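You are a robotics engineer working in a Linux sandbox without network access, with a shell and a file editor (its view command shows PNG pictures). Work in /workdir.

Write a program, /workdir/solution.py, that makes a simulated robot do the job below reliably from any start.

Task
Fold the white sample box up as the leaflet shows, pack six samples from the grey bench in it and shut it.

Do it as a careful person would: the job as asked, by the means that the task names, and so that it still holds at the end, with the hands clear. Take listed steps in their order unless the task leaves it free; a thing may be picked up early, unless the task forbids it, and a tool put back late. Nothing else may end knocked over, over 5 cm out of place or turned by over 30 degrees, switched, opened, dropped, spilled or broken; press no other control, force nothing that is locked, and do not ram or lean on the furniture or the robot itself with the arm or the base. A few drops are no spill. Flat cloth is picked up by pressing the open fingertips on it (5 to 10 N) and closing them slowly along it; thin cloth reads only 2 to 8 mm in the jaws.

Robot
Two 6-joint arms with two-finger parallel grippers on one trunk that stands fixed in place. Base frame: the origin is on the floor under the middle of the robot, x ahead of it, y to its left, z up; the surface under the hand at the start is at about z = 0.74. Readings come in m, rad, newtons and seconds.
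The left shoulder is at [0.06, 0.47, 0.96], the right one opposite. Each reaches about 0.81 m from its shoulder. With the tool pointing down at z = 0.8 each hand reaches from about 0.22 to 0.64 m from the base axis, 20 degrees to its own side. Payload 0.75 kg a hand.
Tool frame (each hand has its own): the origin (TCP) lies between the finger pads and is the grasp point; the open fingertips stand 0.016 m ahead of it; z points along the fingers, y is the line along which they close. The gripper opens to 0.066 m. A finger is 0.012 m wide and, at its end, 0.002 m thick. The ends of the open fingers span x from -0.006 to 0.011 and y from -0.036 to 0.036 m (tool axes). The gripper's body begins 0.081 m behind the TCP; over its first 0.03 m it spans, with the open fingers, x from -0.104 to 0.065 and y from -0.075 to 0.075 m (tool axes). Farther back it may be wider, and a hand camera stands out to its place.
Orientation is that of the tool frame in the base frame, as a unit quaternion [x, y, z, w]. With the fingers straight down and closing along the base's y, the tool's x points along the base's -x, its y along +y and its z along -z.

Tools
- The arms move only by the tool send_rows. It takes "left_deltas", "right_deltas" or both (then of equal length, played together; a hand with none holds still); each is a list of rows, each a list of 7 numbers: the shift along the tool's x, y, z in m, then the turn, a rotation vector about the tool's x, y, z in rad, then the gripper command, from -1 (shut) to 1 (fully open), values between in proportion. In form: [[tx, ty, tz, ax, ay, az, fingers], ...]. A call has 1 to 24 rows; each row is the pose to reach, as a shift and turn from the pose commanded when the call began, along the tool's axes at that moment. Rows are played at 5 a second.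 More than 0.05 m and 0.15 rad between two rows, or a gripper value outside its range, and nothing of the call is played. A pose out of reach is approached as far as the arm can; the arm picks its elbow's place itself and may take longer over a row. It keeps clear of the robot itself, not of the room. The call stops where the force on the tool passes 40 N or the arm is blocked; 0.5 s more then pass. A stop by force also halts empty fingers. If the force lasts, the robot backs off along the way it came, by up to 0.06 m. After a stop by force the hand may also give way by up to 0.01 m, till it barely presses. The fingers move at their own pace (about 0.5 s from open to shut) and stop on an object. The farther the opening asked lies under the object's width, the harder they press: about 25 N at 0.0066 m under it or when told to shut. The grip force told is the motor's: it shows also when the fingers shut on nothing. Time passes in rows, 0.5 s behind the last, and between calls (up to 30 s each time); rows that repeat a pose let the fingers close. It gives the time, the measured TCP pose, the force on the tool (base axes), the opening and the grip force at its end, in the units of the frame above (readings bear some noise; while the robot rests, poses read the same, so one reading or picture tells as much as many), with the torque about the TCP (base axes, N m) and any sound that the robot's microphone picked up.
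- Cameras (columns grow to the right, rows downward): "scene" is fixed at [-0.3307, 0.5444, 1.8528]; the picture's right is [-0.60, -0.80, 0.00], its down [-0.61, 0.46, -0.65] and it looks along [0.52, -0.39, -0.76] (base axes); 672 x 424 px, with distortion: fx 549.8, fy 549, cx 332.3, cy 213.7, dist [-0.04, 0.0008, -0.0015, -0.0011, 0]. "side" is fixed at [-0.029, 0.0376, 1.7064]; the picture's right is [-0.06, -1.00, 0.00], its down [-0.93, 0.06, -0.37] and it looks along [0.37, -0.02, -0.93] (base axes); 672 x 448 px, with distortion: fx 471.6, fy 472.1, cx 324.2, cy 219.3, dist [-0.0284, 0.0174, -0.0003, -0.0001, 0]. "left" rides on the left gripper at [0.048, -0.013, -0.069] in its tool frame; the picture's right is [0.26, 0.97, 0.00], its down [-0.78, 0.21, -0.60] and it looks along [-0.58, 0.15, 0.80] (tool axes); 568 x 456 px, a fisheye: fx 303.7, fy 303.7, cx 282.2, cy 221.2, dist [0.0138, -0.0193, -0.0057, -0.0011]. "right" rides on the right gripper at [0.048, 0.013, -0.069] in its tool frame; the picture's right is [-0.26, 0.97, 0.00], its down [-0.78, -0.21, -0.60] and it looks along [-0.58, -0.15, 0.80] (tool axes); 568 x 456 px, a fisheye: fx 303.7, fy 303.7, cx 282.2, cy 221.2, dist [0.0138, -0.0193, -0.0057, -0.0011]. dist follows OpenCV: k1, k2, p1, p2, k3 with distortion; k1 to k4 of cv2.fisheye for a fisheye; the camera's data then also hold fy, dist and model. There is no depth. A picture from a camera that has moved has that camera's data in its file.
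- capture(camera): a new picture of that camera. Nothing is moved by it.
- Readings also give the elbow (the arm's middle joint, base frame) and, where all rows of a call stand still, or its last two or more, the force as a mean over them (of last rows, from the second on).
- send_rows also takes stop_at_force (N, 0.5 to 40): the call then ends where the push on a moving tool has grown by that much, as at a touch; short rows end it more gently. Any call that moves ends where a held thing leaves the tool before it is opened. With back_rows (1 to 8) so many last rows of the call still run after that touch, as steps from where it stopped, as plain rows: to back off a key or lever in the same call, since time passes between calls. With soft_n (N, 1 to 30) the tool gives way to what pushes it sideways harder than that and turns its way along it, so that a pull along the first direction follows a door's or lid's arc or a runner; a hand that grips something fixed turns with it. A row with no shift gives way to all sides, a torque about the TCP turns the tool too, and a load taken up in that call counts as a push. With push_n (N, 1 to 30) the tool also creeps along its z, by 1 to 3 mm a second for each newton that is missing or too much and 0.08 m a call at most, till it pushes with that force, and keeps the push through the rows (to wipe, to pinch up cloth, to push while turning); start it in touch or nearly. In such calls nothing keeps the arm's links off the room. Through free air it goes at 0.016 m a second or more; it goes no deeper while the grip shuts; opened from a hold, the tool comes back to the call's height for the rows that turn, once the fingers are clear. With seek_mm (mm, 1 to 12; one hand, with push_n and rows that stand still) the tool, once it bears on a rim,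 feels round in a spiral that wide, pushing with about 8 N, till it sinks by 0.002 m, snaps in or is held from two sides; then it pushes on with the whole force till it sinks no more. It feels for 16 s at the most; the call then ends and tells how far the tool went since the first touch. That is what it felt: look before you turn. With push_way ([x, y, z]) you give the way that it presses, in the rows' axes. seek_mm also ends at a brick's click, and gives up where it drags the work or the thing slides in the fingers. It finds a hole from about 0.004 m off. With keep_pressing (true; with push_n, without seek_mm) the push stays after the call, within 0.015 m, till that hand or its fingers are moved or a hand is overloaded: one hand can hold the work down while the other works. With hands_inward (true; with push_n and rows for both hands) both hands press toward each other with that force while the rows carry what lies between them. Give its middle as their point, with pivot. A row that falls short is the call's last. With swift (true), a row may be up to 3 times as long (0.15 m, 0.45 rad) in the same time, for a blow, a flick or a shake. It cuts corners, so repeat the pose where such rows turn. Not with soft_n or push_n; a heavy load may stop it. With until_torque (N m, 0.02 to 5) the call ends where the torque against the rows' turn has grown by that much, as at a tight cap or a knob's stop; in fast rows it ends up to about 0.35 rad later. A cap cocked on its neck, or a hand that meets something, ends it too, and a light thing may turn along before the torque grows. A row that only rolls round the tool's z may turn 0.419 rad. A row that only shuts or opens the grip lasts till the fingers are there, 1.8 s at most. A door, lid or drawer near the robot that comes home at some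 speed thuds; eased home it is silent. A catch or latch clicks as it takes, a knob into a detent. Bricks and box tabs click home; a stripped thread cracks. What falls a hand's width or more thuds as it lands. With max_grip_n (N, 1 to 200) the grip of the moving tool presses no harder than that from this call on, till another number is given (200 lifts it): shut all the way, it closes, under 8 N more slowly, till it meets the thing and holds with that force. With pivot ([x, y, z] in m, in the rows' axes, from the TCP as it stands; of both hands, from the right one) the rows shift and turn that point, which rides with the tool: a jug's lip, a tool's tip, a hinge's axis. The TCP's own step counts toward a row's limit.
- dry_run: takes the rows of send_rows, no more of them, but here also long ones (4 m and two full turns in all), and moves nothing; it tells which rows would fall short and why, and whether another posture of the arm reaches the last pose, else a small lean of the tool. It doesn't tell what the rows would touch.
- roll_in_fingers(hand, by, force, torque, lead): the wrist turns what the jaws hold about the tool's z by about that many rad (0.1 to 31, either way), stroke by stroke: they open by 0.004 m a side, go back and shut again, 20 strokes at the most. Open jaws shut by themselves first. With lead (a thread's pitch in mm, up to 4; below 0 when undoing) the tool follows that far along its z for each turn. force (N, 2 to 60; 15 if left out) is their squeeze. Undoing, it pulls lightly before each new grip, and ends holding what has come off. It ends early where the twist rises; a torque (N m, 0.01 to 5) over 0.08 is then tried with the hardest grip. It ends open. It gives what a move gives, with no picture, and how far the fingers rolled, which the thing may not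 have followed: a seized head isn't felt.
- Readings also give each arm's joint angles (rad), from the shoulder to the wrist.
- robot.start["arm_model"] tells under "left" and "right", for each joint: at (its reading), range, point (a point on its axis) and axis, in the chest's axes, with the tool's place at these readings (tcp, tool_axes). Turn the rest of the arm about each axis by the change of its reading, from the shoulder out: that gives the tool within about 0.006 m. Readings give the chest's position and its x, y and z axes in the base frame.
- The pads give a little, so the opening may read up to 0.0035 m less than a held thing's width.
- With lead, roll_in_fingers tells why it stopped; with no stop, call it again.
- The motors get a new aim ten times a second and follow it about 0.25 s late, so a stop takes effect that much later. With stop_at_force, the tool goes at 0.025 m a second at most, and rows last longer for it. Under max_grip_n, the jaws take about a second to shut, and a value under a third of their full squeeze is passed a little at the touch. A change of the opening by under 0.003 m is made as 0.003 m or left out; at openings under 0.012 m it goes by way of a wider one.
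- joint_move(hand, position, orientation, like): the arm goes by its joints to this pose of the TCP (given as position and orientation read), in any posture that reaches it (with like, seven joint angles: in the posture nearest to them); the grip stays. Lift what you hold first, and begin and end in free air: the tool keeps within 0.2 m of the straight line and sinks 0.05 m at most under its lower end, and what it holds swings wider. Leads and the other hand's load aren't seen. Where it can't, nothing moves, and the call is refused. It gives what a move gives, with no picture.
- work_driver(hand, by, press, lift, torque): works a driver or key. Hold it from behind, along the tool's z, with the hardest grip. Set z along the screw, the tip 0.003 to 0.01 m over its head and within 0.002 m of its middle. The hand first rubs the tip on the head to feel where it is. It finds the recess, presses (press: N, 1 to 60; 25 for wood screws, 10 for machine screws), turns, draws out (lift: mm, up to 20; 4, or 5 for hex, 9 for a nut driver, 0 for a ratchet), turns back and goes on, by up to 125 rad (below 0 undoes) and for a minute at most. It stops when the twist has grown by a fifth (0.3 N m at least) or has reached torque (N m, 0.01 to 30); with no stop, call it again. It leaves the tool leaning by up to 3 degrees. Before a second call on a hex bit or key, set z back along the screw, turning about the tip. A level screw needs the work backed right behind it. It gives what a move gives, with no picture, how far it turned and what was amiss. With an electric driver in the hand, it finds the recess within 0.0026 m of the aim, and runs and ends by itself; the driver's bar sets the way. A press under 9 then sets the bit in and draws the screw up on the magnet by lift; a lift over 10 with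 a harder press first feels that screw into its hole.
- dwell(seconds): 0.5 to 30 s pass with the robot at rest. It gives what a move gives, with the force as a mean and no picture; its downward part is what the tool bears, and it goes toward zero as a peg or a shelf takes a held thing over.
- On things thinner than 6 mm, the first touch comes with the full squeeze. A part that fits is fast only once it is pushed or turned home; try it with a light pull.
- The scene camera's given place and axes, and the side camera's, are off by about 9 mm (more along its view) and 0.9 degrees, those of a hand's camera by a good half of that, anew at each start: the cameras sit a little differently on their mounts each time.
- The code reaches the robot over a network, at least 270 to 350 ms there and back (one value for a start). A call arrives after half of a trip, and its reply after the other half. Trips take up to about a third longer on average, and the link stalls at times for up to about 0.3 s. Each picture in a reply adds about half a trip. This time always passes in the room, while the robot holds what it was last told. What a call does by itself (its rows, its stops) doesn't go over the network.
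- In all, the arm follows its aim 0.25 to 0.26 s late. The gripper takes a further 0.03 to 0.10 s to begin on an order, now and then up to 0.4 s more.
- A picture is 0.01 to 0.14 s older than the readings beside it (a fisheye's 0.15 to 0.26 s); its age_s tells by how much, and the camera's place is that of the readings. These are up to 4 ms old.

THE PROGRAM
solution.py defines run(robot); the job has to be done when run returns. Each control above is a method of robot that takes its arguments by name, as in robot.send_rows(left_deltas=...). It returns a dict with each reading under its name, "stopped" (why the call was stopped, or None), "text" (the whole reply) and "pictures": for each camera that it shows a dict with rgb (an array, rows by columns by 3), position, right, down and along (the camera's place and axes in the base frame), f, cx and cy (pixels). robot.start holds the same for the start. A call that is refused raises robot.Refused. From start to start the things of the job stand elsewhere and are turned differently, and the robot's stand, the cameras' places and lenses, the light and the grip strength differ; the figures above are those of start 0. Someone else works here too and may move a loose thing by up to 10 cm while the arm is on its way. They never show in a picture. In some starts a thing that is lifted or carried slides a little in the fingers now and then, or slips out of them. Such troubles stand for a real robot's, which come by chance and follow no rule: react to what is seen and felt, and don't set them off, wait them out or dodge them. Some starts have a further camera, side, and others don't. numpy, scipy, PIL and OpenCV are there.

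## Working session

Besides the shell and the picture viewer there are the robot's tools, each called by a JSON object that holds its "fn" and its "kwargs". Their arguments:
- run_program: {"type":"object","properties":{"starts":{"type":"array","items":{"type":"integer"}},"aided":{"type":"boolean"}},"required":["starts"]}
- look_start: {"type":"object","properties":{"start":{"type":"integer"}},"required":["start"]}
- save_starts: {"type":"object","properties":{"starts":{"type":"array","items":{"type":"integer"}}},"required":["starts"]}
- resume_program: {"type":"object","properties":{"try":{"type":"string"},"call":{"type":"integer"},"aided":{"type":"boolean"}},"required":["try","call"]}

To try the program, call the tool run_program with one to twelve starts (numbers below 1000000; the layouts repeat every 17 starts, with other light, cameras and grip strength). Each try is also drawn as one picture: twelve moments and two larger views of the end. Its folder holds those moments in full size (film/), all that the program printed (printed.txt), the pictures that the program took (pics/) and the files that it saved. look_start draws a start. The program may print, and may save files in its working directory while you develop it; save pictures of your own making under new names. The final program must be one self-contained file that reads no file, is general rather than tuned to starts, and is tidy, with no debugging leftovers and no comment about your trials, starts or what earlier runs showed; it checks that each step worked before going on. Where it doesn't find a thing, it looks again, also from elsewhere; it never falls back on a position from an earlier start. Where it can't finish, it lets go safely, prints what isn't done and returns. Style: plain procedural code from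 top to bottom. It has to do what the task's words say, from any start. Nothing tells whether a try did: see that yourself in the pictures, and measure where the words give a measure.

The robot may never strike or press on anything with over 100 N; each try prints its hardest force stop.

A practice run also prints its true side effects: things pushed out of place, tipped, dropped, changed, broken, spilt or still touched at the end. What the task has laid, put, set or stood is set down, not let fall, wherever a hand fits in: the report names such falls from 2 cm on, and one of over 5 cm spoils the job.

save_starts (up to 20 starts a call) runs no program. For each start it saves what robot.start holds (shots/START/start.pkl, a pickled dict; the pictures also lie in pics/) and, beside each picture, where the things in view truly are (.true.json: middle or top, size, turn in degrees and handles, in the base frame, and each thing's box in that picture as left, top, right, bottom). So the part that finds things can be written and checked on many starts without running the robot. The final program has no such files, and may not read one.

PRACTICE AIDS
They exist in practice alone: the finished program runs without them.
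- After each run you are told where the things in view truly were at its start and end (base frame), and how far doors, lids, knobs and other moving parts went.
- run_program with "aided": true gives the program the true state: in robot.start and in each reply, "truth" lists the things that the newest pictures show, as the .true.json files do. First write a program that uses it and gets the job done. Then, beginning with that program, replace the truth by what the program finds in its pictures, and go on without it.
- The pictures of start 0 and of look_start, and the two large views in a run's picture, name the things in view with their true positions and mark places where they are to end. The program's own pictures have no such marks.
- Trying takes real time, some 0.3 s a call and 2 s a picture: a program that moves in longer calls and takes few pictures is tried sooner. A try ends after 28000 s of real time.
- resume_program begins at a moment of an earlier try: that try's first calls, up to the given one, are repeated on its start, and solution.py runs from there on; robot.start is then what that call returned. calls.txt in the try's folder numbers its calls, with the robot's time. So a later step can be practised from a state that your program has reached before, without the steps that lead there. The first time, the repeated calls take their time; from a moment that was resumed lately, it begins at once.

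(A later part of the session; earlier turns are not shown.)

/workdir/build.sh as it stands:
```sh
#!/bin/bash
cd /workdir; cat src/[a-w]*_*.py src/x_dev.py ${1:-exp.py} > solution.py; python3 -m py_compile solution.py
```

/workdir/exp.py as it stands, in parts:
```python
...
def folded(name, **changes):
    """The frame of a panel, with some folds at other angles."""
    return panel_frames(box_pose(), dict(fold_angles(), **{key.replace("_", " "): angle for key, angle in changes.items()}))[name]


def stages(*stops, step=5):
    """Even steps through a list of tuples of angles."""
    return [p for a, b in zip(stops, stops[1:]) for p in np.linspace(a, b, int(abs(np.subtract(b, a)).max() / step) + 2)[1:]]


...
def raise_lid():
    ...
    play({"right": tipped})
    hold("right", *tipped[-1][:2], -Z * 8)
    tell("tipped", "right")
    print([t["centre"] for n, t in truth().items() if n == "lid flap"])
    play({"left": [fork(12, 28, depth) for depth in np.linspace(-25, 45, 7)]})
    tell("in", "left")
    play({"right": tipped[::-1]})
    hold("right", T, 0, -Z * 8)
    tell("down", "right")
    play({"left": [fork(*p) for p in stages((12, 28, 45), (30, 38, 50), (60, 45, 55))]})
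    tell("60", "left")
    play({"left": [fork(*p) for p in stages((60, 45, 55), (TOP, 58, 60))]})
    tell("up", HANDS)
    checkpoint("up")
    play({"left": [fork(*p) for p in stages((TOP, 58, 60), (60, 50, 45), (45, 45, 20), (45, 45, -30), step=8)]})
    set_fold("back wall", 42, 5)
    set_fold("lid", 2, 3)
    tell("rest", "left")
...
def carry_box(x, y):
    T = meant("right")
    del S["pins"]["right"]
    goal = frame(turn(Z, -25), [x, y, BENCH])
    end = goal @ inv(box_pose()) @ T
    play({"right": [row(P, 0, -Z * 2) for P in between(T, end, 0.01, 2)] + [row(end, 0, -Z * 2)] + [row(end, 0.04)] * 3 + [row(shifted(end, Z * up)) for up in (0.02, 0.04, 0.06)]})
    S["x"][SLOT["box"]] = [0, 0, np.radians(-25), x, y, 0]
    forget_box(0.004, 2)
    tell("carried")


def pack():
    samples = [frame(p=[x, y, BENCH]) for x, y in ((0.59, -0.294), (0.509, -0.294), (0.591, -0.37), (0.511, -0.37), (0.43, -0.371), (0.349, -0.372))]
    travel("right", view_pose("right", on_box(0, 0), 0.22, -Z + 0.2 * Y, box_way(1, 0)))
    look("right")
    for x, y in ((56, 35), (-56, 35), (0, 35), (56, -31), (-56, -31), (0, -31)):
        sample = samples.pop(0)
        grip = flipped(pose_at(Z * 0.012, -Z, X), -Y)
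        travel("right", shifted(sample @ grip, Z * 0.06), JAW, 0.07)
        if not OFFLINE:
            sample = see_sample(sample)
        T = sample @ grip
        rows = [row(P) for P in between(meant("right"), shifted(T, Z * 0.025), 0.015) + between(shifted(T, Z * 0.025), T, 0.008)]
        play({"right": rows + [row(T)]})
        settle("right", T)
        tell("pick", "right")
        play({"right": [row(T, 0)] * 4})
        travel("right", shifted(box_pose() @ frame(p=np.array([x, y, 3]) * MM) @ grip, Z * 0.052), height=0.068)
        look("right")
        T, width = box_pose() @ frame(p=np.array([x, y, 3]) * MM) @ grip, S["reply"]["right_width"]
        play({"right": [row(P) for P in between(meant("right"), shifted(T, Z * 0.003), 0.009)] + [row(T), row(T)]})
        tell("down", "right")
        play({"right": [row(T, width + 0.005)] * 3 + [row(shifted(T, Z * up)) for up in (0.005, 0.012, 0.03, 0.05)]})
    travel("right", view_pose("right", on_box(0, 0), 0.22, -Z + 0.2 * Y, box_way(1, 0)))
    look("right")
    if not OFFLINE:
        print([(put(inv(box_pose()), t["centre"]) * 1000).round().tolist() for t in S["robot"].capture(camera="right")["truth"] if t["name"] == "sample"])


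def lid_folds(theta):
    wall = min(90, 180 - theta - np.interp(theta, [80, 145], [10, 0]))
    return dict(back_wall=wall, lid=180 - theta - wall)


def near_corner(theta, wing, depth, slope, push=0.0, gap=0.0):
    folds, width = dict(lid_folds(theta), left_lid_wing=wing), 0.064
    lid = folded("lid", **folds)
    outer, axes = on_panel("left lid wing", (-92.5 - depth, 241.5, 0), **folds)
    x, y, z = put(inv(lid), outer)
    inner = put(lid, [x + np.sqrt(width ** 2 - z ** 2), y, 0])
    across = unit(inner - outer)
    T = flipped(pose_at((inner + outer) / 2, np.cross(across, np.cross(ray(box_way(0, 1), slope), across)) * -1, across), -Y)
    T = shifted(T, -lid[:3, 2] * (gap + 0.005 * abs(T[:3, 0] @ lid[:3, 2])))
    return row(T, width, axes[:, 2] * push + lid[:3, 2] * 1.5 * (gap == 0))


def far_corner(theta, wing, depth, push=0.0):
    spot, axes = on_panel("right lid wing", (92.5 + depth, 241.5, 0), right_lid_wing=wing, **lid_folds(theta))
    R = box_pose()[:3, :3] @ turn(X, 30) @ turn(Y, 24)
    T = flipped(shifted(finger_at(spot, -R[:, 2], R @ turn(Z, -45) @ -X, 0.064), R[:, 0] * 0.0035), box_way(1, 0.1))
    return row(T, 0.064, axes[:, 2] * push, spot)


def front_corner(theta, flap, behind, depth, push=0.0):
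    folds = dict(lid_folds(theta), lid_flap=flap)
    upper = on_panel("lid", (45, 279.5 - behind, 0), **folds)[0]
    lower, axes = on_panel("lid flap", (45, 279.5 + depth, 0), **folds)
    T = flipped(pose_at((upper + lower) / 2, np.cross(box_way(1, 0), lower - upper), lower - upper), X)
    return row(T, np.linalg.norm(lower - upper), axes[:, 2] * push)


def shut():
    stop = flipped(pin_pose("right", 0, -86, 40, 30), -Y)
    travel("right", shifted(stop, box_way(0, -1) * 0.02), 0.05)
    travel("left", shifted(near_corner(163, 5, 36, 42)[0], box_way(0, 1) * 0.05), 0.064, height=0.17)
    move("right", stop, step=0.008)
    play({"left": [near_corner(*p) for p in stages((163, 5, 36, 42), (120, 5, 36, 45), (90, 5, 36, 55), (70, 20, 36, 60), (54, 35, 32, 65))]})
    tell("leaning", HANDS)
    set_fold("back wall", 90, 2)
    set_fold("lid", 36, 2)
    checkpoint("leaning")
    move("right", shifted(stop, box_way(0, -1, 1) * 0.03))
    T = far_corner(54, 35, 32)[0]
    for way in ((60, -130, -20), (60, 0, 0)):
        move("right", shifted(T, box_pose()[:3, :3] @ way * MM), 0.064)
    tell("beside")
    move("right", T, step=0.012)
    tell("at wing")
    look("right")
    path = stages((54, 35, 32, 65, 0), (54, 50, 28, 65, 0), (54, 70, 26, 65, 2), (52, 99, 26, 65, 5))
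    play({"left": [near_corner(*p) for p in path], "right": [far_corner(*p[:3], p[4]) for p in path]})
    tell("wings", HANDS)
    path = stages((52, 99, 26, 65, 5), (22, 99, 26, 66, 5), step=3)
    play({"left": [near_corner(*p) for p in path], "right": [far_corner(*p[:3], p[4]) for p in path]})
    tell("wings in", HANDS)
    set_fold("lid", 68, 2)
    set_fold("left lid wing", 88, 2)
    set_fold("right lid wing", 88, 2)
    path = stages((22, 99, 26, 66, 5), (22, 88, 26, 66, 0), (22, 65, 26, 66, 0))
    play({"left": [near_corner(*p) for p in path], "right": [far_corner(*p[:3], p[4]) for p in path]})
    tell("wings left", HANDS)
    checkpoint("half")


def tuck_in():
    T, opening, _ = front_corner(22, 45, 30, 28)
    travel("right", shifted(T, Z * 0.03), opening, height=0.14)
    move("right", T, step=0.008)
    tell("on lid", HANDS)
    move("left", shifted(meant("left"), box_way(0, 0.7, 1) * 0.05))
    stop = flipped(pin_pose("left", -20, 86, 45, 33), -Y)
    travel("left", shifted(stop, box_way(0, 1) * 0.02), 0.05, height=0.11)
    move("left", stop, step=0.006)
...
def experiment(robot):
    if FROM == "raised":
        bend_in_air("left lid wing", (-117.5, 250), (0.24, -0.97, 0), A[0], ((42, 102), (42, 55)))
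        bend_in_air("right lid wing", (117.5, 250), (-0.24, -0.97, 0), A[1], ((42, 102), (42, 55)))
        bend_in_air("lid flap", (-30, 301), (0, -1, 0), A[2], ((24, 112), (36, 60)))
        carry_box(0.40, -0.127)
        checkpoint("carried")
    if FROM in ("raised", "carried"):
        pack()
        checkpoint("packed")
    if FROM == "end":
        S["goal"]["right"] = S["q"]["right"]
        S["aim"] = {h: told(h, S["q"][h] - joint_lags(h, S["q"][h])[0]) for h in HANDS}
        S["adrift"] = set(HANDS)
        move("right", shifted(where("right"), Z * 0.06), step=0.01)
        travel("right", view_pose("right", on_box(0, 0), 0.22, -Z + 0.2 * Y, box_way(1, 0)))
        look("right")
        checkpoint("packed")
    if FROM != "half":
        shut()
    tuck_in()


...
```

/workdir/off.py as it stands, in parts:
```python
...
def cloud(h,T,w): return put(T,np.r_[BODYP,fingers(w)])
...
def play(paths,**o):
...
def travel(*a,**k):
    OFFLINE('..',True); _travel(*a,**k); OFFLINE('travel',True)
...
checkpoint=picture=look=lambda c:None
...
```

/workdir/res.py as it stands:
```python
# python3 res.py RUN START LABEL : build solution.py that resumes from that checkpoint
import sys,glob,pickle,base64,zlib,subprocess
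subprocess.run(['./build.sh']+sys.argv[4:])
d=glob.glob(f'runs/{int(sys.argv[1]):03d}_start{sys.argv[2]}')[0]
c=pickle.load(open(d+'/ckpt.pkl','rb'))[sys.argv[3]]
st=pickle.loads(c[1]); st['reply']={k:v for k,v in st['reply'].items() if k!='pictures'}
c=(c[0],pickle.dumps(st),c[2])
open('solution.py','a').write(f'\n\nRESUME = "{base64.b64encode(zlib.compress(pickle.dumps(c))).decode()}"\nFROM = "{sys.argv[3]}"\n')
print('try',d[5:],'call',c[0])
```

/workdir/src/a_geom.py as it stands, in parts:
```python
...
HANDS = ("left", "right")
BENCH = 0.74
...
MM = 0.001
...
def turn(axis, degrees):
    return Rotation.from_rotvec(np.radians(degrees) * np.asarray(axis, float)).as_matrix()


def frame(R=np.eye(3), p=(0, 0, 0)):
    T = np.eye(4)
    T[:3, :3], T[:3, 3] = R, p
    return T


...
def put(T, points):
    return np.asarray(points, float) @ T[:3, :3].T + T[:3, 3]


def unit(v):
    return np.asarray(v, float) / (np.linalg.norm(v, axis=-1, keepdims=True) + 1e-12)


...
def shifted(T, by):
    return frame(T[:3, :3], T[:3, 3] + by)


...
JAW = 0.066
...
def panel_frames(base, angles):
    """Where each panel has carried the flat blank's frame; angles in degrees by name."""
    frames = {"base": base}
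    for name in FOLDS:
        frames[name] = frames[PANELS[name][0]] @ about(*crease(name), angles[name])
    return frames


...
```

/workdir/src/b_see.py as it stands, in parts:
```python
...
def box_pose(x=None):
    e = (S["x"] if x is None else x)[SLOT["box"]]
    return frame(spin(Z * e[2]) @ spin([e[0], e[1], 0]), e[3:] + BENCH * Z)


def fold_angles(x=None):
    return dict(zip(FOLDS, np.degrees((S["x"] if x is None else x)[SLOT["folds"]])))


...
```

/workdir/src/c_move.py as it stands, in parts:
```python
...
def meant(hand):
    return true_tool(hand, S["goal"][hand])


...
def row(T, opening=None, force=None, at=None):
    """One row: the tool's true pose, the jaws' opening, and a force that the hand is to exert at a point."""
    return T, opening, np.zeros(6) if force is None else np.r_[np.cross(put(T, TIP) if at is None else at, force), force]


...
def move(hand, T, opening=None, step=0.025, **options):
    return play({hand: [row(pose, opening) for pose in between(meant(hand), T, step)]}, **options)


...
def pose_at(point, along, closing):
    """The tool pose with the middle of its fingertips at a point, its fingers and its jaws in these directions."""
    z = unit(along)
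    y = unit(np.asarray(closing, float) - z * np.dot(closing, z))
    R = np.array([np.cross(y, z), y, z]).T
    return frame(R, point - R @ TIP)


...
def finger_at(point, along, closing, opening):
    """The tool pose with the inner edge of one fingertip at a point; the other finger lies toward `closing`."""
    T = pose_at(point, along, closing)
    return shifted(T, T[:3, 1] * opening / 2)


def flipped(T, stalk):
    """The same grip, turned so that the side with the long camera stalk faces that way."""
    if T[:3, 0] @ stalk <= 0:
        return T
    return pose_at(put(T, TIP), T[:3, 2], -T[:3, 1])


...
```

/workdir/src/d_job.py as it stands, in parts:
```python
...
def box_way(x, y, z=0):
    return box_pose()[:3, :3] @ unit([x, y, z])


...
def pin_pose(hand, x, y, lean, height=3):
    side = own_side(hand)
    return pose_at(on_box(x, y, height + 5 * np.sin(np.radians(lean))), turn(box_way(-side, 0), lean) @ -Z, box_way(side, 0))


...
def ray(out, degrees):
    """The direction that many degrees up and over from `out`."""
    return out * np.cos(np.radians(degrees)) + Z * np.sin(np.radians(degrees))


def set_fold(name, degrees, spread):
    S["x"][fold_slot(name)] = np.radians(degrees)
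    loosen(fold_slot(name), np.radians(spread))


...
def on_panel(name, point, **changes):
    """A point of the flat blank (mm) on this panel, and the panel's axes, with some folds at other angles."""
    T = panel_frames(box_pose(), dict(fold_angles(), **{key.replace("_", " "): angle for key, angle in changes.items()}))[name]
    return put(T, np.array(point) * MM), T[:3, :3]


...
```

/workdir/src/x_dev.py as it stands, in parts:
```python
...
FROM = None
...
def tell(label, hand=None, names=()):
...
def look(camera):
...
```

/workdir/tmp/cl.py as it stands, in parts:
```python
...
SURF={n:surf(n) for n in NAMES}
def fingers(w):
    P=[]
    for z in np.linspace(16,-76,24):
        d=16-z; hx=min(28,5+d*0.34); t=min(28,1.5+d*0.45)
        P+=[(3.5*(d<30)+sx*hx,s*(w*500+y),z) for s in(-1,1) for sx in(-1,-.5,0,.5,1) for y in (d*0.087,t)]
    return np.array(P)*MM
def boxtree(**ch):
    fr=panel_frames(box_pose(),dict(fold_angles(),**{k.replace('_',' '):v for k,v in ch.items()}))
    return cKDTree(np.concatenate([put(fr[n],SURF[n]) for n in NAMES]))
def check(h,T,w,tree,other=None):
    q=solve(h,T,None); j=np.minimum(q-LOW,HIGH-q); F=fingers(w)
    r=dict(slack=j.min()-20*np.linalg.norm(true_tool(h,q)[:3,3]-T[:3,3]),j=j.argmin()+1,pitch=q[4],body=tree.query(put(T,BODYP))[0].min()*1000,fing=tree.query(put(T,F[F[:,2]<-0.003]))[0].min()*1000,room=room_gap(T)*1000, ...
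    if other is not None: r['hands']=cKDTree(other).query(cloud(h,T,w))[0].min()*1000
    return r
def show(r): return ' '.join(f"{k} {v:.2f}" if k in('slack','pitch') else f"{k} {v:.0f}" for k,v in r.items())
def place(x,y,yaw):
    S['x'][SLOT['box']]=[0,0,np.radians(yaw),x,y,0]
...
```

View /workdir/runs/061_start7/pics/408_right.png

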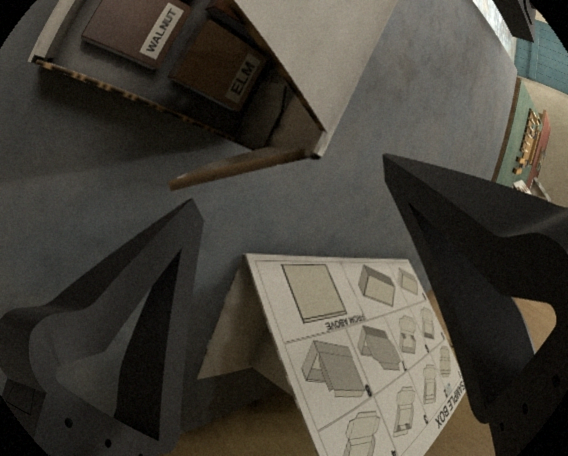

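```bash
cd /workdir && python3 - <<'E'
s=open('exp.py').read()
a=s.index('def near_corner'); b=s.index('def front_corner')
s=s[:a]+'''def near_corner(theta, wing, depth, slope, push=0.0, gap=0.0):
    folds = dict(lid_folds(theta), left_lid_wing=wing)
    inner, lid = on_panel("lid", (-63, 241.5, 0), **folds)
    outer, axes = on_panel("left lid wing", (-92.5 - depth, 241.5, 0), **folds)
    across = unit(inner - outer)
    T = flipped(pose_at((inner + outer) / 2, -np.cross(across, np.cross(ray(box_way(0, 1), slope), across)), across), -Y)
    T = shifted(T, -lid[:, 2] * (gap + 0.005 * abs(T[:3, 0] @ lid[:, 2])))
    return row(T, np.linalg.norm(inner - outer), axes[:, 2] * push + lid[:, 2] * 1.5 * (gap == 0))


def far_wing(theta, wing, depth, push=0.0, gap=0.0):
    spot, axes = on_panel("right lid wing", (92.5 + depth, 243.5, 0), right_lid_wing=wing, **lid_folds(theta))
    T = flipped(pose_at(spot, -box_way(*POKE), box_way(*JAWS)), box_way(*STALK))
    clear = 0.005 * abs(T[:3, 0] @ axes[:, 2]) + 0.0015 * abs(T[:3, 1] @ axes[:, 2])
    return row(shifted(T, box_way(1, 0) * gap - axes[:, 2] * clear), 0, axes[:, 2] * push, spot)


POKE, JAWS, STALK = (0.62, -0.35, 0.7), (0.5, 1, 0), (1, 0, -1)


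'''+s[b:]
open('exp.py','w').write(s)
E
cat > tmp/c4.py <<'E'
exec(open('/workdir/tmp/cl.py').read())
for pose in ((0.39,-0.12,-24),(0.39,-0.14,-40)):
  place(*pose); print(pose)
  for th,w,d,sl in ((163,5,35,42),(120,5,35,45),(90,5,35,55),(70,20,35,60),(54,35,34,65),(54,50,30,65),(54,70,27,65),(52,99,26,65),(35,99,26,65),(22,99,26,66)):
    tree=boxtree(left_lid_wing=max(w,50),right_lid_wing=max(w,50),**lid_folds(min(th,146)))
    T,o,_=near_corner(th,w,d,sl)
    print(th,w,'L w%.0f'%(o*1000),show(check('left',T,o,tree)))
    if th<=54:
      for STALK in ((1,0,-1),(-1,0,1)):
        R=far_wing(th,w,d)[0]
        print('      R',show(check('right',R,0,tree,cloud('left',T,o))))
E
python3 tmp/c4.py
```

```text
(0.39, -0.12, -24)
163 5 L w65 slack 0.50 j 2 pitch 1.07 body 24 fing 18 room 132 bench 47
120 5 L w65 slack 0.71 j 2 pitch 1.04 body 50 fing 1 room 141 bench 145
90 5 L w65 slack 0.70 j 2 pitch 1.00 body 63 fing 8 room 136 bench 187
70 20 L w64 slack 0.66 j 2 pitch 0.87 body 67 fing 12 room 130 bench 187
54 35 L w61 slack 0.60 j 2 pitch 0.77 body 68 fing 15 room 106 bench 173
      R slack 0.32 j 2 pitch 1.61 body 65 fing 16 room 73 bench 125 hands 176
      R slack 0.33 j 2 pitch 1.60 body 79 fing 16 room 78 bench 140 hands 166
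54 50 L w55 slack 0.61 j 2 pitch 0.71 body 65 fing 14 room 99 bench 170
      R slack 0.35 j 2 pitch 1.57 body 59 fing 8 room 80 bench 122 hands 172
      R slack 0.37 j 2 pitch 1.57 body 73 fing 8 room 86 bench 137 hands 164
54 70 L w48 slack 0.60 j 2 pitch 0.69 body 60 fing 12 room 90 bench 166
      R slack 0.38 j 2 pitch 1.54 body 54 fing 8 room 88 bench 121 hands 164
      R slack 0.40 j 2 pitch 1.54 body 70 fing 8 room 94 bench 135 hands 162
52 99 L w38 slack 0.54 j 2 pitch 0.79 body 55 fing 8 room 75 bench 159
      R slack 0.42 j 2 pitch 1.50 body 45 fing 7 room 98 bench 116 hands 152
      R slack 0.43 j 2 pitch 1.50 body 62 fing 7 room 104 bench 131 hands 152
35 99 L w38 slack 0.51 j 2 pitch 0.54 body 62 fing 13 room 26 bench 116
      R slack 0.41 j 2 pitch 1.44 body 43 fing 4 room 89 bench 85 hands 154
      R slack 0.43 j 2 pitch 1.44 body 60 fing 4 room 94 bench 100 hands 154
22 99 L w38 slack 0.48 j 2 pitch 0.36 body 52 fing 14 room 13 bench 79
      R slack 0.38 j 2 pitch 1.39 body 44 fing 4 room 92 bench 59 hands 154
      R slack 0.39 j 2 pitch 1.39 body 60 fing 3 room 89 bench 74 hands 154
(0.39, -0.14, -40)
163 5 L w65 slack 0.13 j 2 pitch 1.50 body 24 fing 18 room 54 bench 47
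120 5 L w65 slack 0.38 j 2 pitch 1.44 body 50 fing 1 room 154 bench 145
90 5 L w65 slack 0.46 j 2 pitch 1.35 body 63 fing 8 room 161 bench 187
70 20 L w64 slack 0.52 j 2 pitch 1.13 body 67 fing 12 room 130 bench 187
54 35 L w61 slack 0.54 j 2 pitch 0.90 body 68 fing 15 room 106 bench 173
      R slack 0.58 j 2 pitch 1.32 body 65 fing 16 room 130 bench 125 hands 176
      R slack 0.59 j 2 pitch 1.32 body 79 fing 16 room 135 bench 140 hands 166
54 50 L w55 slack 0.57 j 2 pitch 0.78 body 65 fing 14 room 99 bench 170
      R slack 0.60 j 2 pitch 1.29 body 59 fing 8 room 138 bench 122 hands 172
      R slack 0.61 j 2 pitch 1.30 body 73 fing 8 room 142 bench 137 hands 164
54 70 L w48 slack 0.59 j 2 pitch 0.67 body 60 fing 12 room 91 bench 166
      R slack 0.62 j 2 pitch 1.27 body 54 fing 8 room 143 bench 121 hands 164
      R slack 0.63 j 2 pitch 1.27 body 70 fing 8 room 138 bench 135 hands 162
52 99 L w38 slack 0.58 j 2 pitch 0.61 body 55 fing 8 room 76 bench 159
      R slack 0.64 j 2 pitch 1.24 body 45 fing 7 room 139 bench 116 hands 152
      R slack 0.65 j 2 pitch 1.24 body 62 fing 7 room 135 bench 131 hands 152
35 99 L w38 slack 0.56 j 2 pitch 0.27 body 62 fing 13 room 44 bench 116
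      R slack 0.62 j 2 pitch 1.18 body 43 fing 4 room 149 bench 85 hands 154
      R slack 0.63 j 2 pitch 1.18 body 60 fing 4 room 148 bench 100 hands 154
22 99 L w38 slack 0.51 j 2 pitch 0.07 body 52 fing 14 room 32 bench 79
      R slack 0.57 j 2 pitch 1.14 body 44 fing 4 room 139 bench 59 hands 154
      R slack 0.59 j 2 pitch 1.14 body 60 fing 3 room 144 bench 74 hands 154
```

```bash
cd /workdir && python3 - <<'E'
s=open('exp.py').read()
a=s.index('def shut():'); b=s.index('def tuck_in')
s=s[:a]+'''def shut():
    stop = flipped(pin_pose("right", 0, -86, 40, 30), -Y)
    travel("right", shifted(stop, box_way(0, -1) * 0.02), 0.05)
    travel("left", shifted(near_corner(163, 5, 35, 42)[0], box_way(0, 1) * 0.05), 0.064, height=0.17)
    move("right", stop, step=0.008)
    play({"left": [near_corner(*p) for p in stages((163, 5, 35, 42), (120, 5, 35, 45), (90, 5, 35, 55), (70, 20, 35, 60), (53, 35, 34, 62))]})
    tell("leaning", HANDS)
    set_fold("back wall", 90, 2)
    set_fold("lid", 37, 2)
    look("left")
    checkpoint("leaning")
    move("right", shifted(stop, box_way(0, -1, 1) * 0.03))
    T = far_wing(53, 45, 30, gap=0.015)[0]
    for way in ((50, -130, -20), (30, 0, 0)):
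        move("right", shifted(T, box_pose()[:3, :3] @ way * MM), 0)
    tell("beside")
    move("right", T, step=0.012)
    tell("at wing")
    look("right")

    def squeeze(*stops, step=5):
        path = stages(*stops, step=step)
        play({"left": [near_corner(*p) for p in path], "right": [far_wing(*p[:3], p[4]) for p in path]})
        tell(f"wings {stops[-1][:2]}", HANDS)

    squeeze((53, 35, 34, 62, 0), (53, 50, 30, 62, 0), (53, 70, 27, 62, 1.5))
    squeeze((53, 70, 27, 62, 1.5), (52, 97, 25, 62, 4))
    squeeze((52, 97, 25, 62, 4), (38, 97, 25, 60, 4), step=3)
    squeeze((38, 97, 25, 60, 4), (22, 97, 25, 58, 4), step=3)
    set_fold("lid", 68, 2)
    set_fold("left lid wing", 88, 2)
    set_fold("right lid wing", 88, 2)
    squeeze((22, 97, 25, 58, 4), (22, 88, 25, 58, 0), (22, 65, 25, 58, 0))
    checkpoint("half")


'''+s[b:]
s=s.replace("POKE, JAWS, STALK = (0.62, -0.35, 0.7), (0.5, 1, 0), (1, 0, -1)","POKE, JAWS, STALK = (0.66, -0.33, 0.68), (0.5, 1, 0), (1, 0, -1)")
open('exp.py','w').write(s)
E
python3 off.py exp.py v -1 -1 -1 0.41 100 20 | tail -32; python3 res.py 61 7 packed
```

```text
 192 travel       slack 0.16r6 pitch 0.74r miss -0r bench 106r room 77r hands 192 box 91r fing 48r
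 194 down         slack 0.16r6 pitch 0.81r miss -0r bench 90r room 77r hands 193 box 47r fing 23r
 196 ..           slack 0.16r6 pitch 0.81r miss -0r bench 90r room 77r hands 192 box 47r fing 1r
 199 travel       slack 0.16r6 pitch 0.74r miss -0r bench 145r room 77r hands 192 box 100r fing 50r
 202 pick         slack 0.81r3 pitch 0.53r miss -0r bench 87r room 94r hands 422 box 105r fing 119r
 203 ..           slack 0.81r3 pitch 0.53r miss -0r bench 87r room 94r hands 438 box 105r fing 132r
 206 travel       slack 0.28r6 pitch 0.60r miss -0r bench 106r room 94r hands 211 box 99r fing 49r
 209 down         slack 0.28r6 pitch 0.85r miss -0r bench 90r room 128r hands 212 box 63r fing 23r
 211 ..           slack 0.28r6 pitch 0.85r miss -0r bench 90r room 128r hands 211 box 63r fing 23r
 213 travel       slack 0.28r6 pitch 1.01r miss -0r bench 152r room 128r hands 179 box 124r fing 64r
 216 travel       slack 0.43r6 pitch 0.41r miss -0r bench 41r room 74r hands 179 box 81r fing 34r
 224 travel       slack 0.45l2 pitch 1.18l miss -0l bench 47l room 96l hands 342 box 63l fing 55l
 232 leaning      slack 0.49l2 pitch 0.44r miss -0l bench 41r room 77r hands 109 box 11l fing 1l
 238 beside       slack 0.01r2 pitch 0.44r miss -0r bench 52r room 73r hands 117 box 56r fing 34r
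 240 at wing      slack 0.11r2 pitch 1.71r miss -0r bench 118r room 71r hands 190 box 73r fing 30r
 245 wings (53, 70) slack 0.26r2 pitch 0.60l miss -0l bench 115r room 79r hands 166 box 56r fing 12r
 250 wings (52, 97) slack 0.33r2 pitch 0.60l miss -0l bench 112r room 74l hands 157 box 47r fing 2l
 253 wings (38, 97) slack 0.36r2 pitch 0.37l miss -0l bench 88r room 40l hands 157 box 36r fing 1l
 258 wings (22, 97) slack 0.33r2 pitch 0.17l miss -0l bench 56r room 28l hands 158 box 17l fing 1l
 262 wings (22, 65) slack 0.30r2 pitch 0.05l miss -0l bench 56r room 31l hands 159 box 41l fing 7r
 266 travel       slack 0.33r2 pitch 1.13r miss -0r bench 77r room 101r hands 68 box 70r fing 22r
 267 on lid       slack 0.75r2 pitch 1.05r miss -0r bench 169r room 170r hands 59 box 65r fing 33r
 269 ..           slack 0.57l2 pitch 0.24l miss -0l bench 113l room 56l hands 60 box 70l fing 33l
 272 travel       slack 0.19l2 pitch 0.27l miss -0l bench 46l room 67l hands 60 box 86l fing 38l
 274 backed       slack 0.16l2 pitch 1.07l miss -0l bench 46l room 108l hands 70 box 84l fing 22l
 277 tuck         slack 0.76r2 pitch 0.45r miss -0r bench 127r room 157r hands 72 box 54r fing 12r
 280 tuck in      slack 0.84r2 pitch 0.39r miss -0r bench 88r room 151r hands 120 box 36r fing 1r
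 283 shut         slack 0.63r2 pitch 0.38r miss -0r bench 94r room 145r hands 74 box 21r fing 2r
 285 let go       slack 0.64r2 pitch 1.02r miss -0r bench 123r room 145r hands 71 box 21r fing 7r
 287 ..           slack 0.22l2 pitch 1.10l miss -0l bench 64l room 117l hands 89 box 106l fing 47l
 291 travel       slack 0.30l2 pitch 1.15l miss -0l bench 100l room 129l hands 106 box 138l fing 85l
 294 travel       slack 0.76r2 pitch 1.18r miss -0r bench 183r room 160r hands 402 box 80r fing 36r
try 061_start7 call 349
```

```bash
cd /workdir && python3 - <<'E'
s=open('exp.py').read()
s=s.replace('''    T = far_wing(53, 45, 30, gap=0.015)[0]
    for way in ((50, -130, -20), (30, 0, 0)):
        move("right", shifted(T, box_pose()[:3, :3] @ way * MM), 0)
    tell("beside")
''','''    T = far_wing(53, 45, 30, gap=0.022)[0]
    move("right", shifted(T, box_pose()[:3, :3] @ (10, -120, -20) * MM), 0)
    tell("beside")
''')
open('exp.py','w').write(s)
E
python3 off.py exp.py v -1 -1 -1 0.41 100 20 | grep -E "beside|at wing|wings"; python3 res.py 61 7 packed
```

```text
 236 beside       slack 0.43r2 pitch 0.44r miss -0r bench 52r room 73r hands 117 box 56r fing 34r
 240 at wing      slack 0.19r2 pitch 1.63r miss -0r bench 100r room 81r hands 196 box 77r fing 35r
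 245 wings (53, 70) slack 0.26r2 pitch 0.60l miss -0l bench 115r room 79r hands 166 box 56r fing 12r
 249 wings (52, 97) slack 0.33r2 pitch 0.60l miss -0l bench 112r room 74l hands 157 box 47r fing 2l
 253 wings (38, 97) slack 0.36r2 pitch 0.37l miss -0l bench 88r room 40l hands 157 box 36r fing 1l
 257 wings (22, 97) slack 0.33r2 pitch 0.17l miss -0l bench 56r room 28l hands 158 box 17l fing 1l
 262 wings (22, 65) slack 0.30r2 pitch 0.05l miss -0l bench 56r room 31l hands 159 box 41l fing 7r
try 061_start7 call 349
```

{"fn": "resume_program", "kwargs": {"try": "061_start7", "call": 349, "aided": true}}

```text
start 7: the program crashed; ended at 830 s after 16 calls; force stops 0; side effects: sample box lid is still touched; sample box right dust is still touched; picture: runs/062_start7/film.png
truly, at the start (base frame, m): white sample box middle [0.389, 0.145, 0.741], turned 8.0 degrees; sample middle [0.488, -0.149, 0.749], turned -88.0 degrees; white sample box inside top [0.389, 0.146, 0.743], turned 8.0 degrees; sample middle [0.519, -0.224, 0.749], turned -82.0 degrees; sample middle [0.422, -0.239, 0.749], turned -78.0 degrees; sample middle [0.321, -0.248, 0.749], turned -67.0 degrees; sample middle [0.405, -0.112, 0.749], turned -96.0 degrees; sample middle [0.318, -0.102, 0.749], turned -119.0 degrees; white sample box front wall middle [0.403, 0.041, 0.741], turned to -0.0 degrees (shut 90.0, open 0.0); white sample box left front ear middle [0.285, 0.023, 0.741], turned to -0.0 degrees (shut 90.0, open 0.0); white sample box wall top middle [0.406, 0.016, 0.741], turned to -0.0 degrees (shut 90.0, open 0.0); white sample box inner wall middle [0.41, -0.01, 0.741], turned to 0.0 degrees (shut 90.0, open 0.0); white sample box left side middle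 [0.271, 0.129, 0.741], turned to 0.0 degrees (shut 90.0, open 0.0); white sample box right front ear middle [0.521, 0.054, 0.741], turned to -0.0 degrees (shut 90.0, open 0.0); white sample box back wall middle [0.375, 0.248, 0.741], turned to -0.0 degrees (shut 90.0, open 0.0); white sample box right side middle [0.507, 0.16, 0.741], turned to 0.0 degrees (shut 90.0, open 0.0)
truly, at the end (base frame, m): white sample box middle [0.365, -0.134, 0.741], turned -24.0 degrees; sample middle [0.377, -0.101, 0.752], turned 155.0 degrees; white sample box inside top [0.365, -0.132, 0.743], turned -24.0 degrees; sample middle [0.399, -0.185, 0.752], turned 155.0 degrees; sample middle [0.299, -0.137, 0.752], turned 156.0 degrees; sample middle [0.427, -0.128, 0.752], turned 156.0 degrees; sample middle [0.321, -0.08, 0.752], turned 157.0 degrees; white sample box right lid wing middle [0.465, -0.177, 0.801], turned to 2.5 degrees (shut 90.0, open 0.0); white sample box left lid wing middle [0.266, -0.087, 0.801], turned to 2.8 degrees (shut 90.0, open 0.0); white sample box right side middle [0.453, -0.174, 0.764], turned to 89.0 degrees (shut 90.0, open 0.0); white sample box left side middle [0.276, -0.094, 0.764], turned to 89.0 degrees (shut 90.0, open 0.0); white sample box lid middle [0.367, -0.129, 0.801], turned to 77.6 degrees (shut 90.0, open 0.0); white sample box left back ear middle [0.328, -0.039, 0.764], turned to 105.7 degrees (shut 90.0, open 0.0); white sample box lid flap middle [0.331, -0.209, 0.803], turned to 55.9 degrees (shut 90.0, open 0.0); white sample box wall top middle [0.332, -0.206, 0.787], turned to 89.0 degrees (shut 90.0, open 0.0); white sample box inner wall middle [0.334, -0.202, 0.765], turned to 90.1 degrees (shut 90.0, open 0.0)
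truly, parts that move: white sample box front wall turns from 90 (shut) to 0 (open) degrees: -0 at the start, -0 to 90 on the way, 89.4 at the end; white sample box left front ear turns from 90 (shut) to 0 (open) degrees: -0 at the start, -0 to 89.6 on the way, 89.6 at the end; white sample box wall top turns from 90 (shut) to 0 (open) degrees: -0 at the start, -0 to 90.9 on the way, 89 at the end; white sample box inner wall turns from 90 (shut) to 0 (open) degrees: 0 at the start, 0 to 90.1 on the way, 90.1 at the end; white sample box left side turns from 90 (shut) to 0 (open) degrees: 0 at the start, 0 to 90.2 on the way, 89 at the end; white sample box right front ear turns from 90 (shut) to 0 (open) degrees: -0 at the start, -0 to -0 on the way, -0 at the end; white sample box back wall turns from 90 (shut) to 0 (open) degrees: -0 at the start, -0 to 90.6 on the way, 90.5 at the end; white sample box right side turns from 90 (shut) to 0 (open) degrees: 0 at the start, 0 to 89.3 on the way, 89 at the end
811s leaning: box 389,-120,-23 ls=89 fw=89 bw=90 lfe=90 lbe?=88 wt=89 iw=90 rs?=89 l=35 rbe?=88 llw=50 rlw?=51 rfe?=90 lf=56 |l -90,9,135 lag 2.4,1.8,0.2 w63.9 g0 F2,0,3 |r 1,-86,32 lag 0.5,-0.4,-1.0 w49.9 g0 F-1,-4,2
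ckpt leaning 356
816s beside: box 389,-120,-23 lbe=90
819s at wing: box 389,-120,-23 rbe=90
822s wings (53, 70): box 383,-126,-21 l=41 llw=54 rlw=55 |l -84,3,130 lag -1.1,-1.5,-2.8 w48.3 g0 F-8,8,1 |r 106,-10,124 lag 0.6,-2.0,-1.1 w0.0 g24 F14,10,-2
824s wings (52, 97): box 370,-131,-24 llw=51 rlw=51 |l -68,9,133 lag 8.8,6.0,2.3 w38.6 g0 F-7,10,1 |r 87,-6,125 lag -7.6,4.4,1.8 w0.0 g24 F11,11,-1
826s wings (38, 97): box 367,-132,-24 bw=92 lbe=102 l=54 llw=39 rlw=39 |l -64,-6,113 lag 12.5,9.8,4.9 w38.4 g0 F3,-1,5 |r 86,-20,104 lag -9.0,6.5,5.7 w0.0 g24 F7,7,6
828s wings (22, 97): box 365,-134,-24 lbe=109 l=76 llw=6 rlw=5 |l -68,-22,81 lag 9.4,7.4,1.9 w38.6 g0 F1,-1,3 |r 84,-29,73 lag -11.2,7.2,6.6 w0.0 g24 F2,3,6
   ## left hand out of reach, approached as far as the arm can: row 5 (row 5: the arm can't take that pose from this posture; short by 0.004 m and 0.07 rad)
830s STOP: box 365,-134,-24 lbe=106 l=78 llw=3 rlw=2 |l -81,-29,79 lag 2.9,-0.0,-1.8 w44.9 g0 F0,0,-1 |r 101,-35,71 lag -4.7,-0.2,0.0 w0.0 g24 F-10,-7,4
ckpt end 365
Traceback (most recent call last):
  File "solution.py", line 1237, in run
    experiment(robot)
    ~~~~~~~~~~^^^^^^^
  File "solution.py", line 1519, in experiment
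    shut()
    ~~~~^^
  File "solution.py", line 1463, in shut
    squeeze((22, 97, 25, 58, 4), (22, 88, 25, 58, 0), (22, 65, 25, 58, 0))
    ~~~~~~~^^^^^^^^^^^^^^^^^^^^^^^^^^^^^^^^^^^^^^^^^^^^^^^^^^^^^^^^^^^^^^^
  File "solution.py", line 1453, in squeeze
    play({"left": [near_corner(*p) for p in path], "right": [far_wing(*p[:3], p[4]) for p in path]})
    ~~~~^^^^^^^^^^^^^^^^^^^^^^^^^^^^^^^^^^^^^^^^^^^^^^^^^^^^^^^^^^^^^^^^^^^^^^^^^^^^^^^^^^^^^^^^^^^^
  File "solution.py", line 616, in play
    reply = note(S["robot"].send_rows(**rows, **options))
  File "solution.py", line 1147, in note
    raise RuntimeError("stop")
RuntimeError: stop
```

```bash
cd /workdir
python3 - <<'E'
s=open('exp.py').read()
a=s.index('def near_corner'); b=s.index('def front_corner')
s=s[:a]+'''def straddle(upper, edge, beyond, toward, stalk):
    """One fingertip on a point of the lid, the inner face of the other on a flap's edge, with its tip beyond it."""
    span = edge - upper
    level = -np.cross(unit(span), np.cross(toward, unit(span)))
    tilt = np.arcsin(beyond / np.linalg.norm(span))
    across, along = unit(span) * np.cos(tilt) + unit(level) * np.sin(tilt), unit(level) * np.cos(tilt) - unit(span) * np.sin(tilt)
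    return across, along, span @ across


def near_corner(theta, wing, beyond, slope, push=0.0, gap=0.0):
    folds = dict(lid_folds(theta), left_lid_wing=wing)
    inner, lid = on_panel("lid", (-63, 236.5, 0), **folds)
    edge, axes = on_panel("left lid wing", (-128.7, 236.5, 0), **folds)
    span = edge - inner
    across = turn(lid[:, 1], -np.degrees(np.arcsin(beyond * MM / np.linalg.norm(span)))) @ unit(span)
    across = across if across @ lid[:, 2] >= unit(span) @ lid[:, 2] else 2 * (across @ unit(span)) * unit(span) - across
    width = min(JAW, span @ across)
    T = flipped(finger_at(inner, -np.cross(across, np.cross(ray(box_way(0, 1), slope), across)), across, width), -Y)
    T = shifted(T, -lid[:, 2] * (gap + 0.005 * abs(T[:3, 0] @ lid[:, 2])))
    return row(T, width, axes[:, 2] * push + lid[:, 2] * 1.5 * (gap == 0))


def far_wing(theta, wing, back=0.0, opening=0.0):
    G = pose_at(np.array([118.5, 246.5, 1.5]) * MM, turn(Z, -ALPHA) @ -Y, Z * STALK)
    return row(folded("right lid wing", right_lid_wing=wing, **lid_folds(theta)) @ G @ frame(p=-Z * back), opening)


ALPHA, STALK = 33, 1


'''+s[b:]
open('exp.py','w').write(s)
E
cat > tmp/c4.py <<'E'
exec(open('/workdir/tmp/cl.py').read())
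for pose in ((0.39,-0.12,-24),(0.41,-0.12,-10)):
  place(*pose); print(pose)
  for th,w,d,sl in ((163,5,0,42),(120,5,0,45),(90,5,0,55),(70,20,3,60),(54,40,6,62),(54,50,6,62),(54,70,5,62),(52,97,4,62),(33,97,4,60),(22,88,4,58)):
    tree=boxtree(left_lid_wing=max(w,50),right_lid_wing=max(w,50),**lid_folds(min(th,146)))
    T,o,_=near_corner(th,w,d,sl)
    print(th,w,'L w%.0f'%(o*1000),show(check('left',T,o,tree)))
    if 30<th<=54 and w>=50:
      for STALK in (1,-1):
        R=far_wing(th,w)[0]
        fr=panel_frames(box_pose(),dict(fold_angles(),**{k.replace('_',' '):v for k,v in lid_folds(th).items()}))
        print('      R',show(check('right',R,0.003,tree,cloud('left',T,o))),'stalk z %.1f'%-R[2,0],'tuck %.0f'%(1000*cKDTree(put(fr['lid flap'],SURF['lid flap'])).query(put(R,fingers(0.003)))[0].min()), 'open %.0f'%(1000*cKDTree(put(fr['lid flap'],SURF['lid flap'])).query(put(R,fingers(0.024)))[0].min()))
E
python3 tmp/c4.py
```

```text
(0.39, -0.12, -24)
163 5 L w66 slack 0.50 j 2 pitch 1.06 body 20 fing 15 room 134 bench 46
120 5 L w66 slack 0.70 j 2 pitch 1.03 body 46 fing 1 room 139 bench 141
90 5 L w66 slack 0.69 j 2 pitch 0.99 body 59 fing 8 room 131 bench 182
70 20 L w65 slack 0.67 j 2 pitch 0.81 body 62 fing 12 room 123 bench 182
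54 40 L w63 slack 0.64 j 2 pitch 0.58 body 63 fing 15 room 88 bench 158
54 50 L w61 slack 0.63 j 2 pitch 0.57 body 59 fing 9 room 82 bench 155
      R slack 0.39 j 6 pitch 1.08 body 57 fing 6 room 127 bench 106 hands 162 stalk z 0.8 tuck 21 open 19
      R slack 0.61 j 2 pitch 1.08 body 40 fing 6 room 130 bench 79 hands 166 stalk z -0.8 tuck 27 open 26
54 70 L w55 slack 0.58 j 2 pitch 0.67 body 53 fing 7 room 71 bench 151
      R slack 0.42 j 6 pitch 0.97 body 50 fing 6 room 150 bench 98 hands 153 stalk z 0.9 tuck 10 open 11
      R slack 0.67 j 2 pitch 0.97 body 33 fing 6 room 153 bench 66 hands 156 stalk z -0.9 tuck 16 open 17
52 97 L w46 slack 0.41 j 2 pitch 1.01 body 46 fing 5 room 55 bench 144
      R slack 0.41 j 6 pitch 0.88 body 40 fing 2 room 171 bench 90 hands 102 stalk z 0.9 tuck 2 open 1
      R slack 0.74 j 2 pitch 0.90 body 29 fing 5 room 169 bench 55 hands 105 stalk z -0.9 tuck 5 open 4
33 97 L w46 slack 0.44 j 2 pitch 0.63 body 54 fing 13 room 13 bench 72
      R slack 0.15 j 6 pitch 1.43 body 25 fing 2 room 165 bench 27 hands 125 stalk z 1.0 tuck 2 open 1
      R slack 0.41 j 2 pitch 1.44 body 29 fing 5 room 161 bench -19 hands 125 stalk z -1.0 tuck 5 open 4
22 88 L w49 slack 0.45 j 2 pitch 0.50 body 32 fing 12 room 17 bench 44
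(0.41, -0.12, -10)
163 5 L w66 slack 0.65 j 2 pitch 0.81 body 20 fing 15 room 114 bench 46
120 5 L w66 slack 0.83 j 2 pitch 0.75 body 46 fing 1 room 102 bench 141
90 5 L w66 slack 0.75 j 2 pitch 0.79 body 59 fing 8 room 131 bench 182
70 20 L w65 slack 0.65 j 2 pitch 0.73 body 62 fing 12 room 111 bench 182
54 40 L w63 slack 0.54 j 2 pitch 0.70 body 63 fing 15 room 85 bench 158
54 50 L w61 slack 0.52 j 2 pitch 0.74 body 59 fing 9 room 78 bench 155
      R slack 0.41 j 2 pitch 1.31 body 57 fing 6 room 82 bench 106 hands 162 stalk z 0.8 tuck 21 open 19
      R slack 0.39 j 2 pitch 1.31 body 40 fing 6 room 84 bench 79 hands 166 stalk z -0.8 tuck 27 open 26
54 70 L w55 slack 0.43 j 2 pitch 0.92 body 53 fing 7 room 68 bench 151
      R slack 0.51 j 2 pitch 1.14 body 50 fing 6 room 110 bench 98 hands 153 stalk z 0.9 tuck 10 open 11
      R slack 0.49 j 2 pitch 1.15 body 33 fing 6 room 112 bench 66 hands 156 stalk z -0.9 tuck 16 open 17
52 97 L w46 slack 0.12 j 2 pitch 1.38 body 46 fing 5 room 55 bench 144
      R slack 0.62 j 2 pitch 0.97 body 40 fing 2 room 130 bench 90 hands 102 stalk z 0.9 tuck 2 open 1
      R slack 0.61 j 2 pitch 0.97 body 29 fing 5 room 127 bench 55 hands 105 stalk z -0.9 tuck 5 open 4
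33 97 L w46 slack 0.27 j 2 pitch 0.86 body 54 fing 13 room 33 bench 72
      R slack 0.35 j 2 pitch 1.38 body 25 fing 2 room 135 bench 27 hands 125 stalk z 1.0 tuck 2 open 1
      R slack 0.33 j 2 pitch 1.38 body 29 fing 5 room 141 bench -19 hands 125 stalk z -1.0 tuck 5 open 4
22 88 L w49 slack 0.34 j 2 pitch 0.58 body 32 fing 12 room 30 bench 44
```

```bash
cd /workdir && python3 - <<'E'
s=open('exp.py').read()
a=s.index('def straddle'); b=s.index('def far_wing')
s=s[:a]+'''def near_corner(theta, wing, depth, slope, push=0.0, gap=0.0):
    folds = dict(lid_folds(theta), left_lid_wing=wing)
    inner, lid = on_panel("lid", (-62, 241.5, 0), **folds)
    outer, axes = on_panel("left lid wing", (-92.5 - depth, 241.5, 0), **folds)
    across = unit(inner - outer)
    T = flipped(pose_at((inner + outer) / 2, -np.cross(across, np.cross(ray(box_way(0, 1), slope), across)), across), -Y)
    T = shifted(T, -lid[:, 2] * (gap + 0.005 * abs(T[:3, 0] @ lid[:, 2])))
    return row(T, np.linalg.norm(inner - outer), axes[:, 2] * push + lid[:, 2] * 1.5 * (gap == 0))


'''+s[b:]
s=s.replace("ALPHA, STALK = 33, 1","ALPHA, STALK = 37, 1")
a=s.index('    move("right", shifted(stop, box_way(0, -1, 1) * 0.03))'); b=s.index('def tuck_in')
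s=s[:a]+'''    wings_in()


def wings_in():
    move("right", shifted(meant("right"), box_way(0, -1, 1) * 0.03))
    travel("right", far_wing(53, 50, 0.06)[0], 0.04, height=0.06)
    tell("beside")
    look("right")
    now = fold_angles()
    theta, wing = 180 - now["back wall"] - now["lid"], now["right lid wing"]
    play({"right": [far_wing(theta, wing, back, 0.04) for back in (0.05, 0.04, 0.03, 0.02, 0.01, 0, 0)] + [far_wing(theta, wing)] * 4})
    tell("gripped", "right")

    def squeeze(*stops, step=5):
        path = stages(*stops, step=step)
        play({"left": [near_corner(*p[:5]) for p in path], "right": [far_wing(p[0], p[5]) for p in path]})
        tell(f"wings {stops[-1][:2]}", HANDS)

    squeeze((53, 35, 34, 62, 0, wing), (53, 50, 30, 62, 0, 65), (53, 70, 27, 62, 1.5, 80))
    squeeze((53, 70, 27, 62, 1.5, 80), (52, 98, 24, 62, 4, 95))
    squeeze((52, 98, 24, 62, 4, 95), (42, 98, 24, 60, 4, 95), step=3)
    squeeze((42, 98, 24, 60, 4, 95), (34, 98, 24, 60, 4, 95), step=3)
    play({"right": [far_wing(34, 92, 0, 0.008)] * 3 + [far_wing(34, 90, back, 0.008) for back in (0.01, 0.025, 0.05, 0.075)]})
    tell("right out", HANDS)
    play({"left": [near_corner(*p) for p in stages((34, 98, 24, 60, 4), (34, 86, 24, 60, 0), (34, 70, 24, 60, 0))]})
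    tell("left out", "left")
    play({"left": [near_corner(*p) for p in stages((34, 70, 24, 60, 0), (22, 60, 22, 58, 0), step=3)]})
    tell("22", "left")
    set_fold("lid", 68, 2)
    set_fold("left lid wing", 88, 2)
    set_fold("right lid wing", 88, 2)
    checkpoint("half")
    play({"left": [near_corner(22, 60, 22, 58, 0, gap) for gap in (0.003, 0.008, 0.015, 0.015)]})
    tell("lifted", "left")
    play({"left": [near_corner(22, 60, 22, 58, 0, gap) for gap in (0.008, 0.003, 0, 0)]})
    tell("22", "left")


'''+s[b:]
s=s.replace('''    if FROM != "half":
        shut()''','''    if FROM == "leaning":
        wings_in()
    elif FROM != "half":
        shut()''')
open('exp.py','w').write(s)
E
python3 off.py exp.py v -1 -1 -1 0.41 100 20 | sed -n '/leaning/,$p'; python3 res.py 62 7 leaning
```

```text
 232 leaning      slack 0.49l2 pitch 0.44r miss -0l bench 41r room 77r hands 109 box 11l fing 1l
 233 ..           slack 0.66r3 pitch 0.44r miss -0r bench 52r room 73r hands 117 box 56r fing 34r
 242 travel       slack 0.35r6 pitch 0.43r miss -0r bench 67r room 73r hands 119 box 45r fing 2r
 245 gripped      slack 0.34r6 pitch 1.14r miss -0r bench 94r room 147r hands 151 box 60r fing 11r
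 250 wings (53, 70) slack 0.34r6 pitch 0.60l miss -0l bench 87r room 86l hands 144 box 45r fing 7r
 254 wings (52, 98) slack 0.35r6 pitch 0.60l miss -0l bench 84r room 76l hands 127 box 43r fing 1l
 258 wings (42, 98) slack 0.20r6 pitch 0.42l miss -0l bench 52r room 46l hands 118 box 23r fing 3l
 261 wings (34, 98) slack 0.12r6 pitch 0.29l miss -0l bench 24r room 42l hands 122 box 22r fing 1l
 263 right out    slack -0.01r6 pitch 1.49r miss -0r bench 22r room 151r hands 135 box 23r fing 23r
 265 left out     slack 0.53l2 pitch 0.28l miss -0l bench 110l room 44l hands 179 box 34l fing 2l
 267 22           slack 0.48l2 pitch 0.32l miss -0l bench 98l room 46l hands 171 box 16l fing 1l
 269 lifted       slack 0.50l2 pitch 0.35l miss -0l bench 101l room 49l hands 171 box 54l fing 25l
 270 22           slack 0.48l2 pitch 0.35l miss -0l bench 98l room 46l hands 171 box 51l fing 24l
 279 travel       slack 0.02r6 pitch 1.13r miss -0r bench 39r room 121r hands 61 box 39r fing 25r
 281 on lid       slack 0.75r2 pitch 1.05r miss -0r bench 169r room 170r hands 53 box 65r fing 33r
 282 ..           slack 0.55l2 pitch 0.37l miss -0l bench 119l room 65l hands 56 box 73l fing 36l
 285 travel       slack 0.19l2 pitch 0.40l miss -0l bench 46l room 71l hands 57 box 91l fing 38l
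 287 backed       slack 0.16l2 pitch 1.07l miss -0l bench 46l room 108l hands 70 box 84l fing 22l
 291 tuck         slack 0.76r2 pitch 0.45r miss -0r bench 127r room 157r hands 72 box 54r fing 12r
 293 tuck in      slack 0.84r2 pitch 0.39r miss -0r bench 88r room 151r hands 120 box 36r fing 1r
 297 shut         slack 0.63r2 pitch 0.38r miss -0r bench 94r room 145r hands 74 box 21r fing 2r
 299 let go       slack 0.64r2 pitch 1.02r miss -0r bench 123r room 145r hands 71 box 21r fing 7r
 300 ..           slack 0.22l2 pitch 1.10l miss -0l bench 64l room 117l hands 89 box 106l fing 47l
 305 travel       slack 0.30l2 pitch 1.15l miss -0l bench 100l room 129l hands 106 box 138l fing 85l
 307 travel       slack 0.76r2 pitch 1.18r miss -0r bench 183r room 160r hands 402 box 80r fing 36r
try 062_start7 call 356
```

```bash
cd /workdir && python3 - <<'E'
s=open('exp.py').read()
s=s.replace("turn(Z, -25), [x, y, BENCH]","turn(Z, -10), [x, y, BENCH]").replace("np.radians(-25)","np.radians(-10)").replace("carry_box(0.40, -0.127)","carry_box(0.41, -0.12)")
s=s.replace("((56, 35), (-56, 35), (0, 35), (56, -31), (-56, -31), (0, -31))","((55, 35), (-54, 35), (1, 35), (55, -31), (-54, -31), (1, -31))").replace("width + 0.005)] * 3","width + 0.004)] * 3")
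s=s.replace('''        tell("pick", "right")\n''','').replace('''        tell("down", "right")
        play({"right": [row(T, width''','''        play({"right": [row(T, width''')
s=s.replace("((42, 102), (42, 55))","((42, 98), (42, 52))")
open('exp.py','w').write(s)
E
python3 off.py exp.py v -1 -1 -1 0.41 100 20 | awk '{ if ($0 ~ /slack (-|0\.[01])/ || $0 ~ /room (-|[0-9][lr]|1[0-9][lr])/ || $0 ~ /pitch 0\.[01]/) print }'; python3 res.py 58 7 raised
```

```text
  56 travel       slack 0.38l2 pitch 0.54l miss -0l bench 147l room 15l hands 217 box 72l fing 55l
  62 gripped      slack 0.34l2 pitch 1.34l miss -0l bench 114l room 9l hands 214 box 22l fing 12l
  72 bent         slack 0.35l2 pitch 0.92l miss -0l bench 119l room 13l hands 200 box 17l fing 12l
try 058_start7 call 260
```

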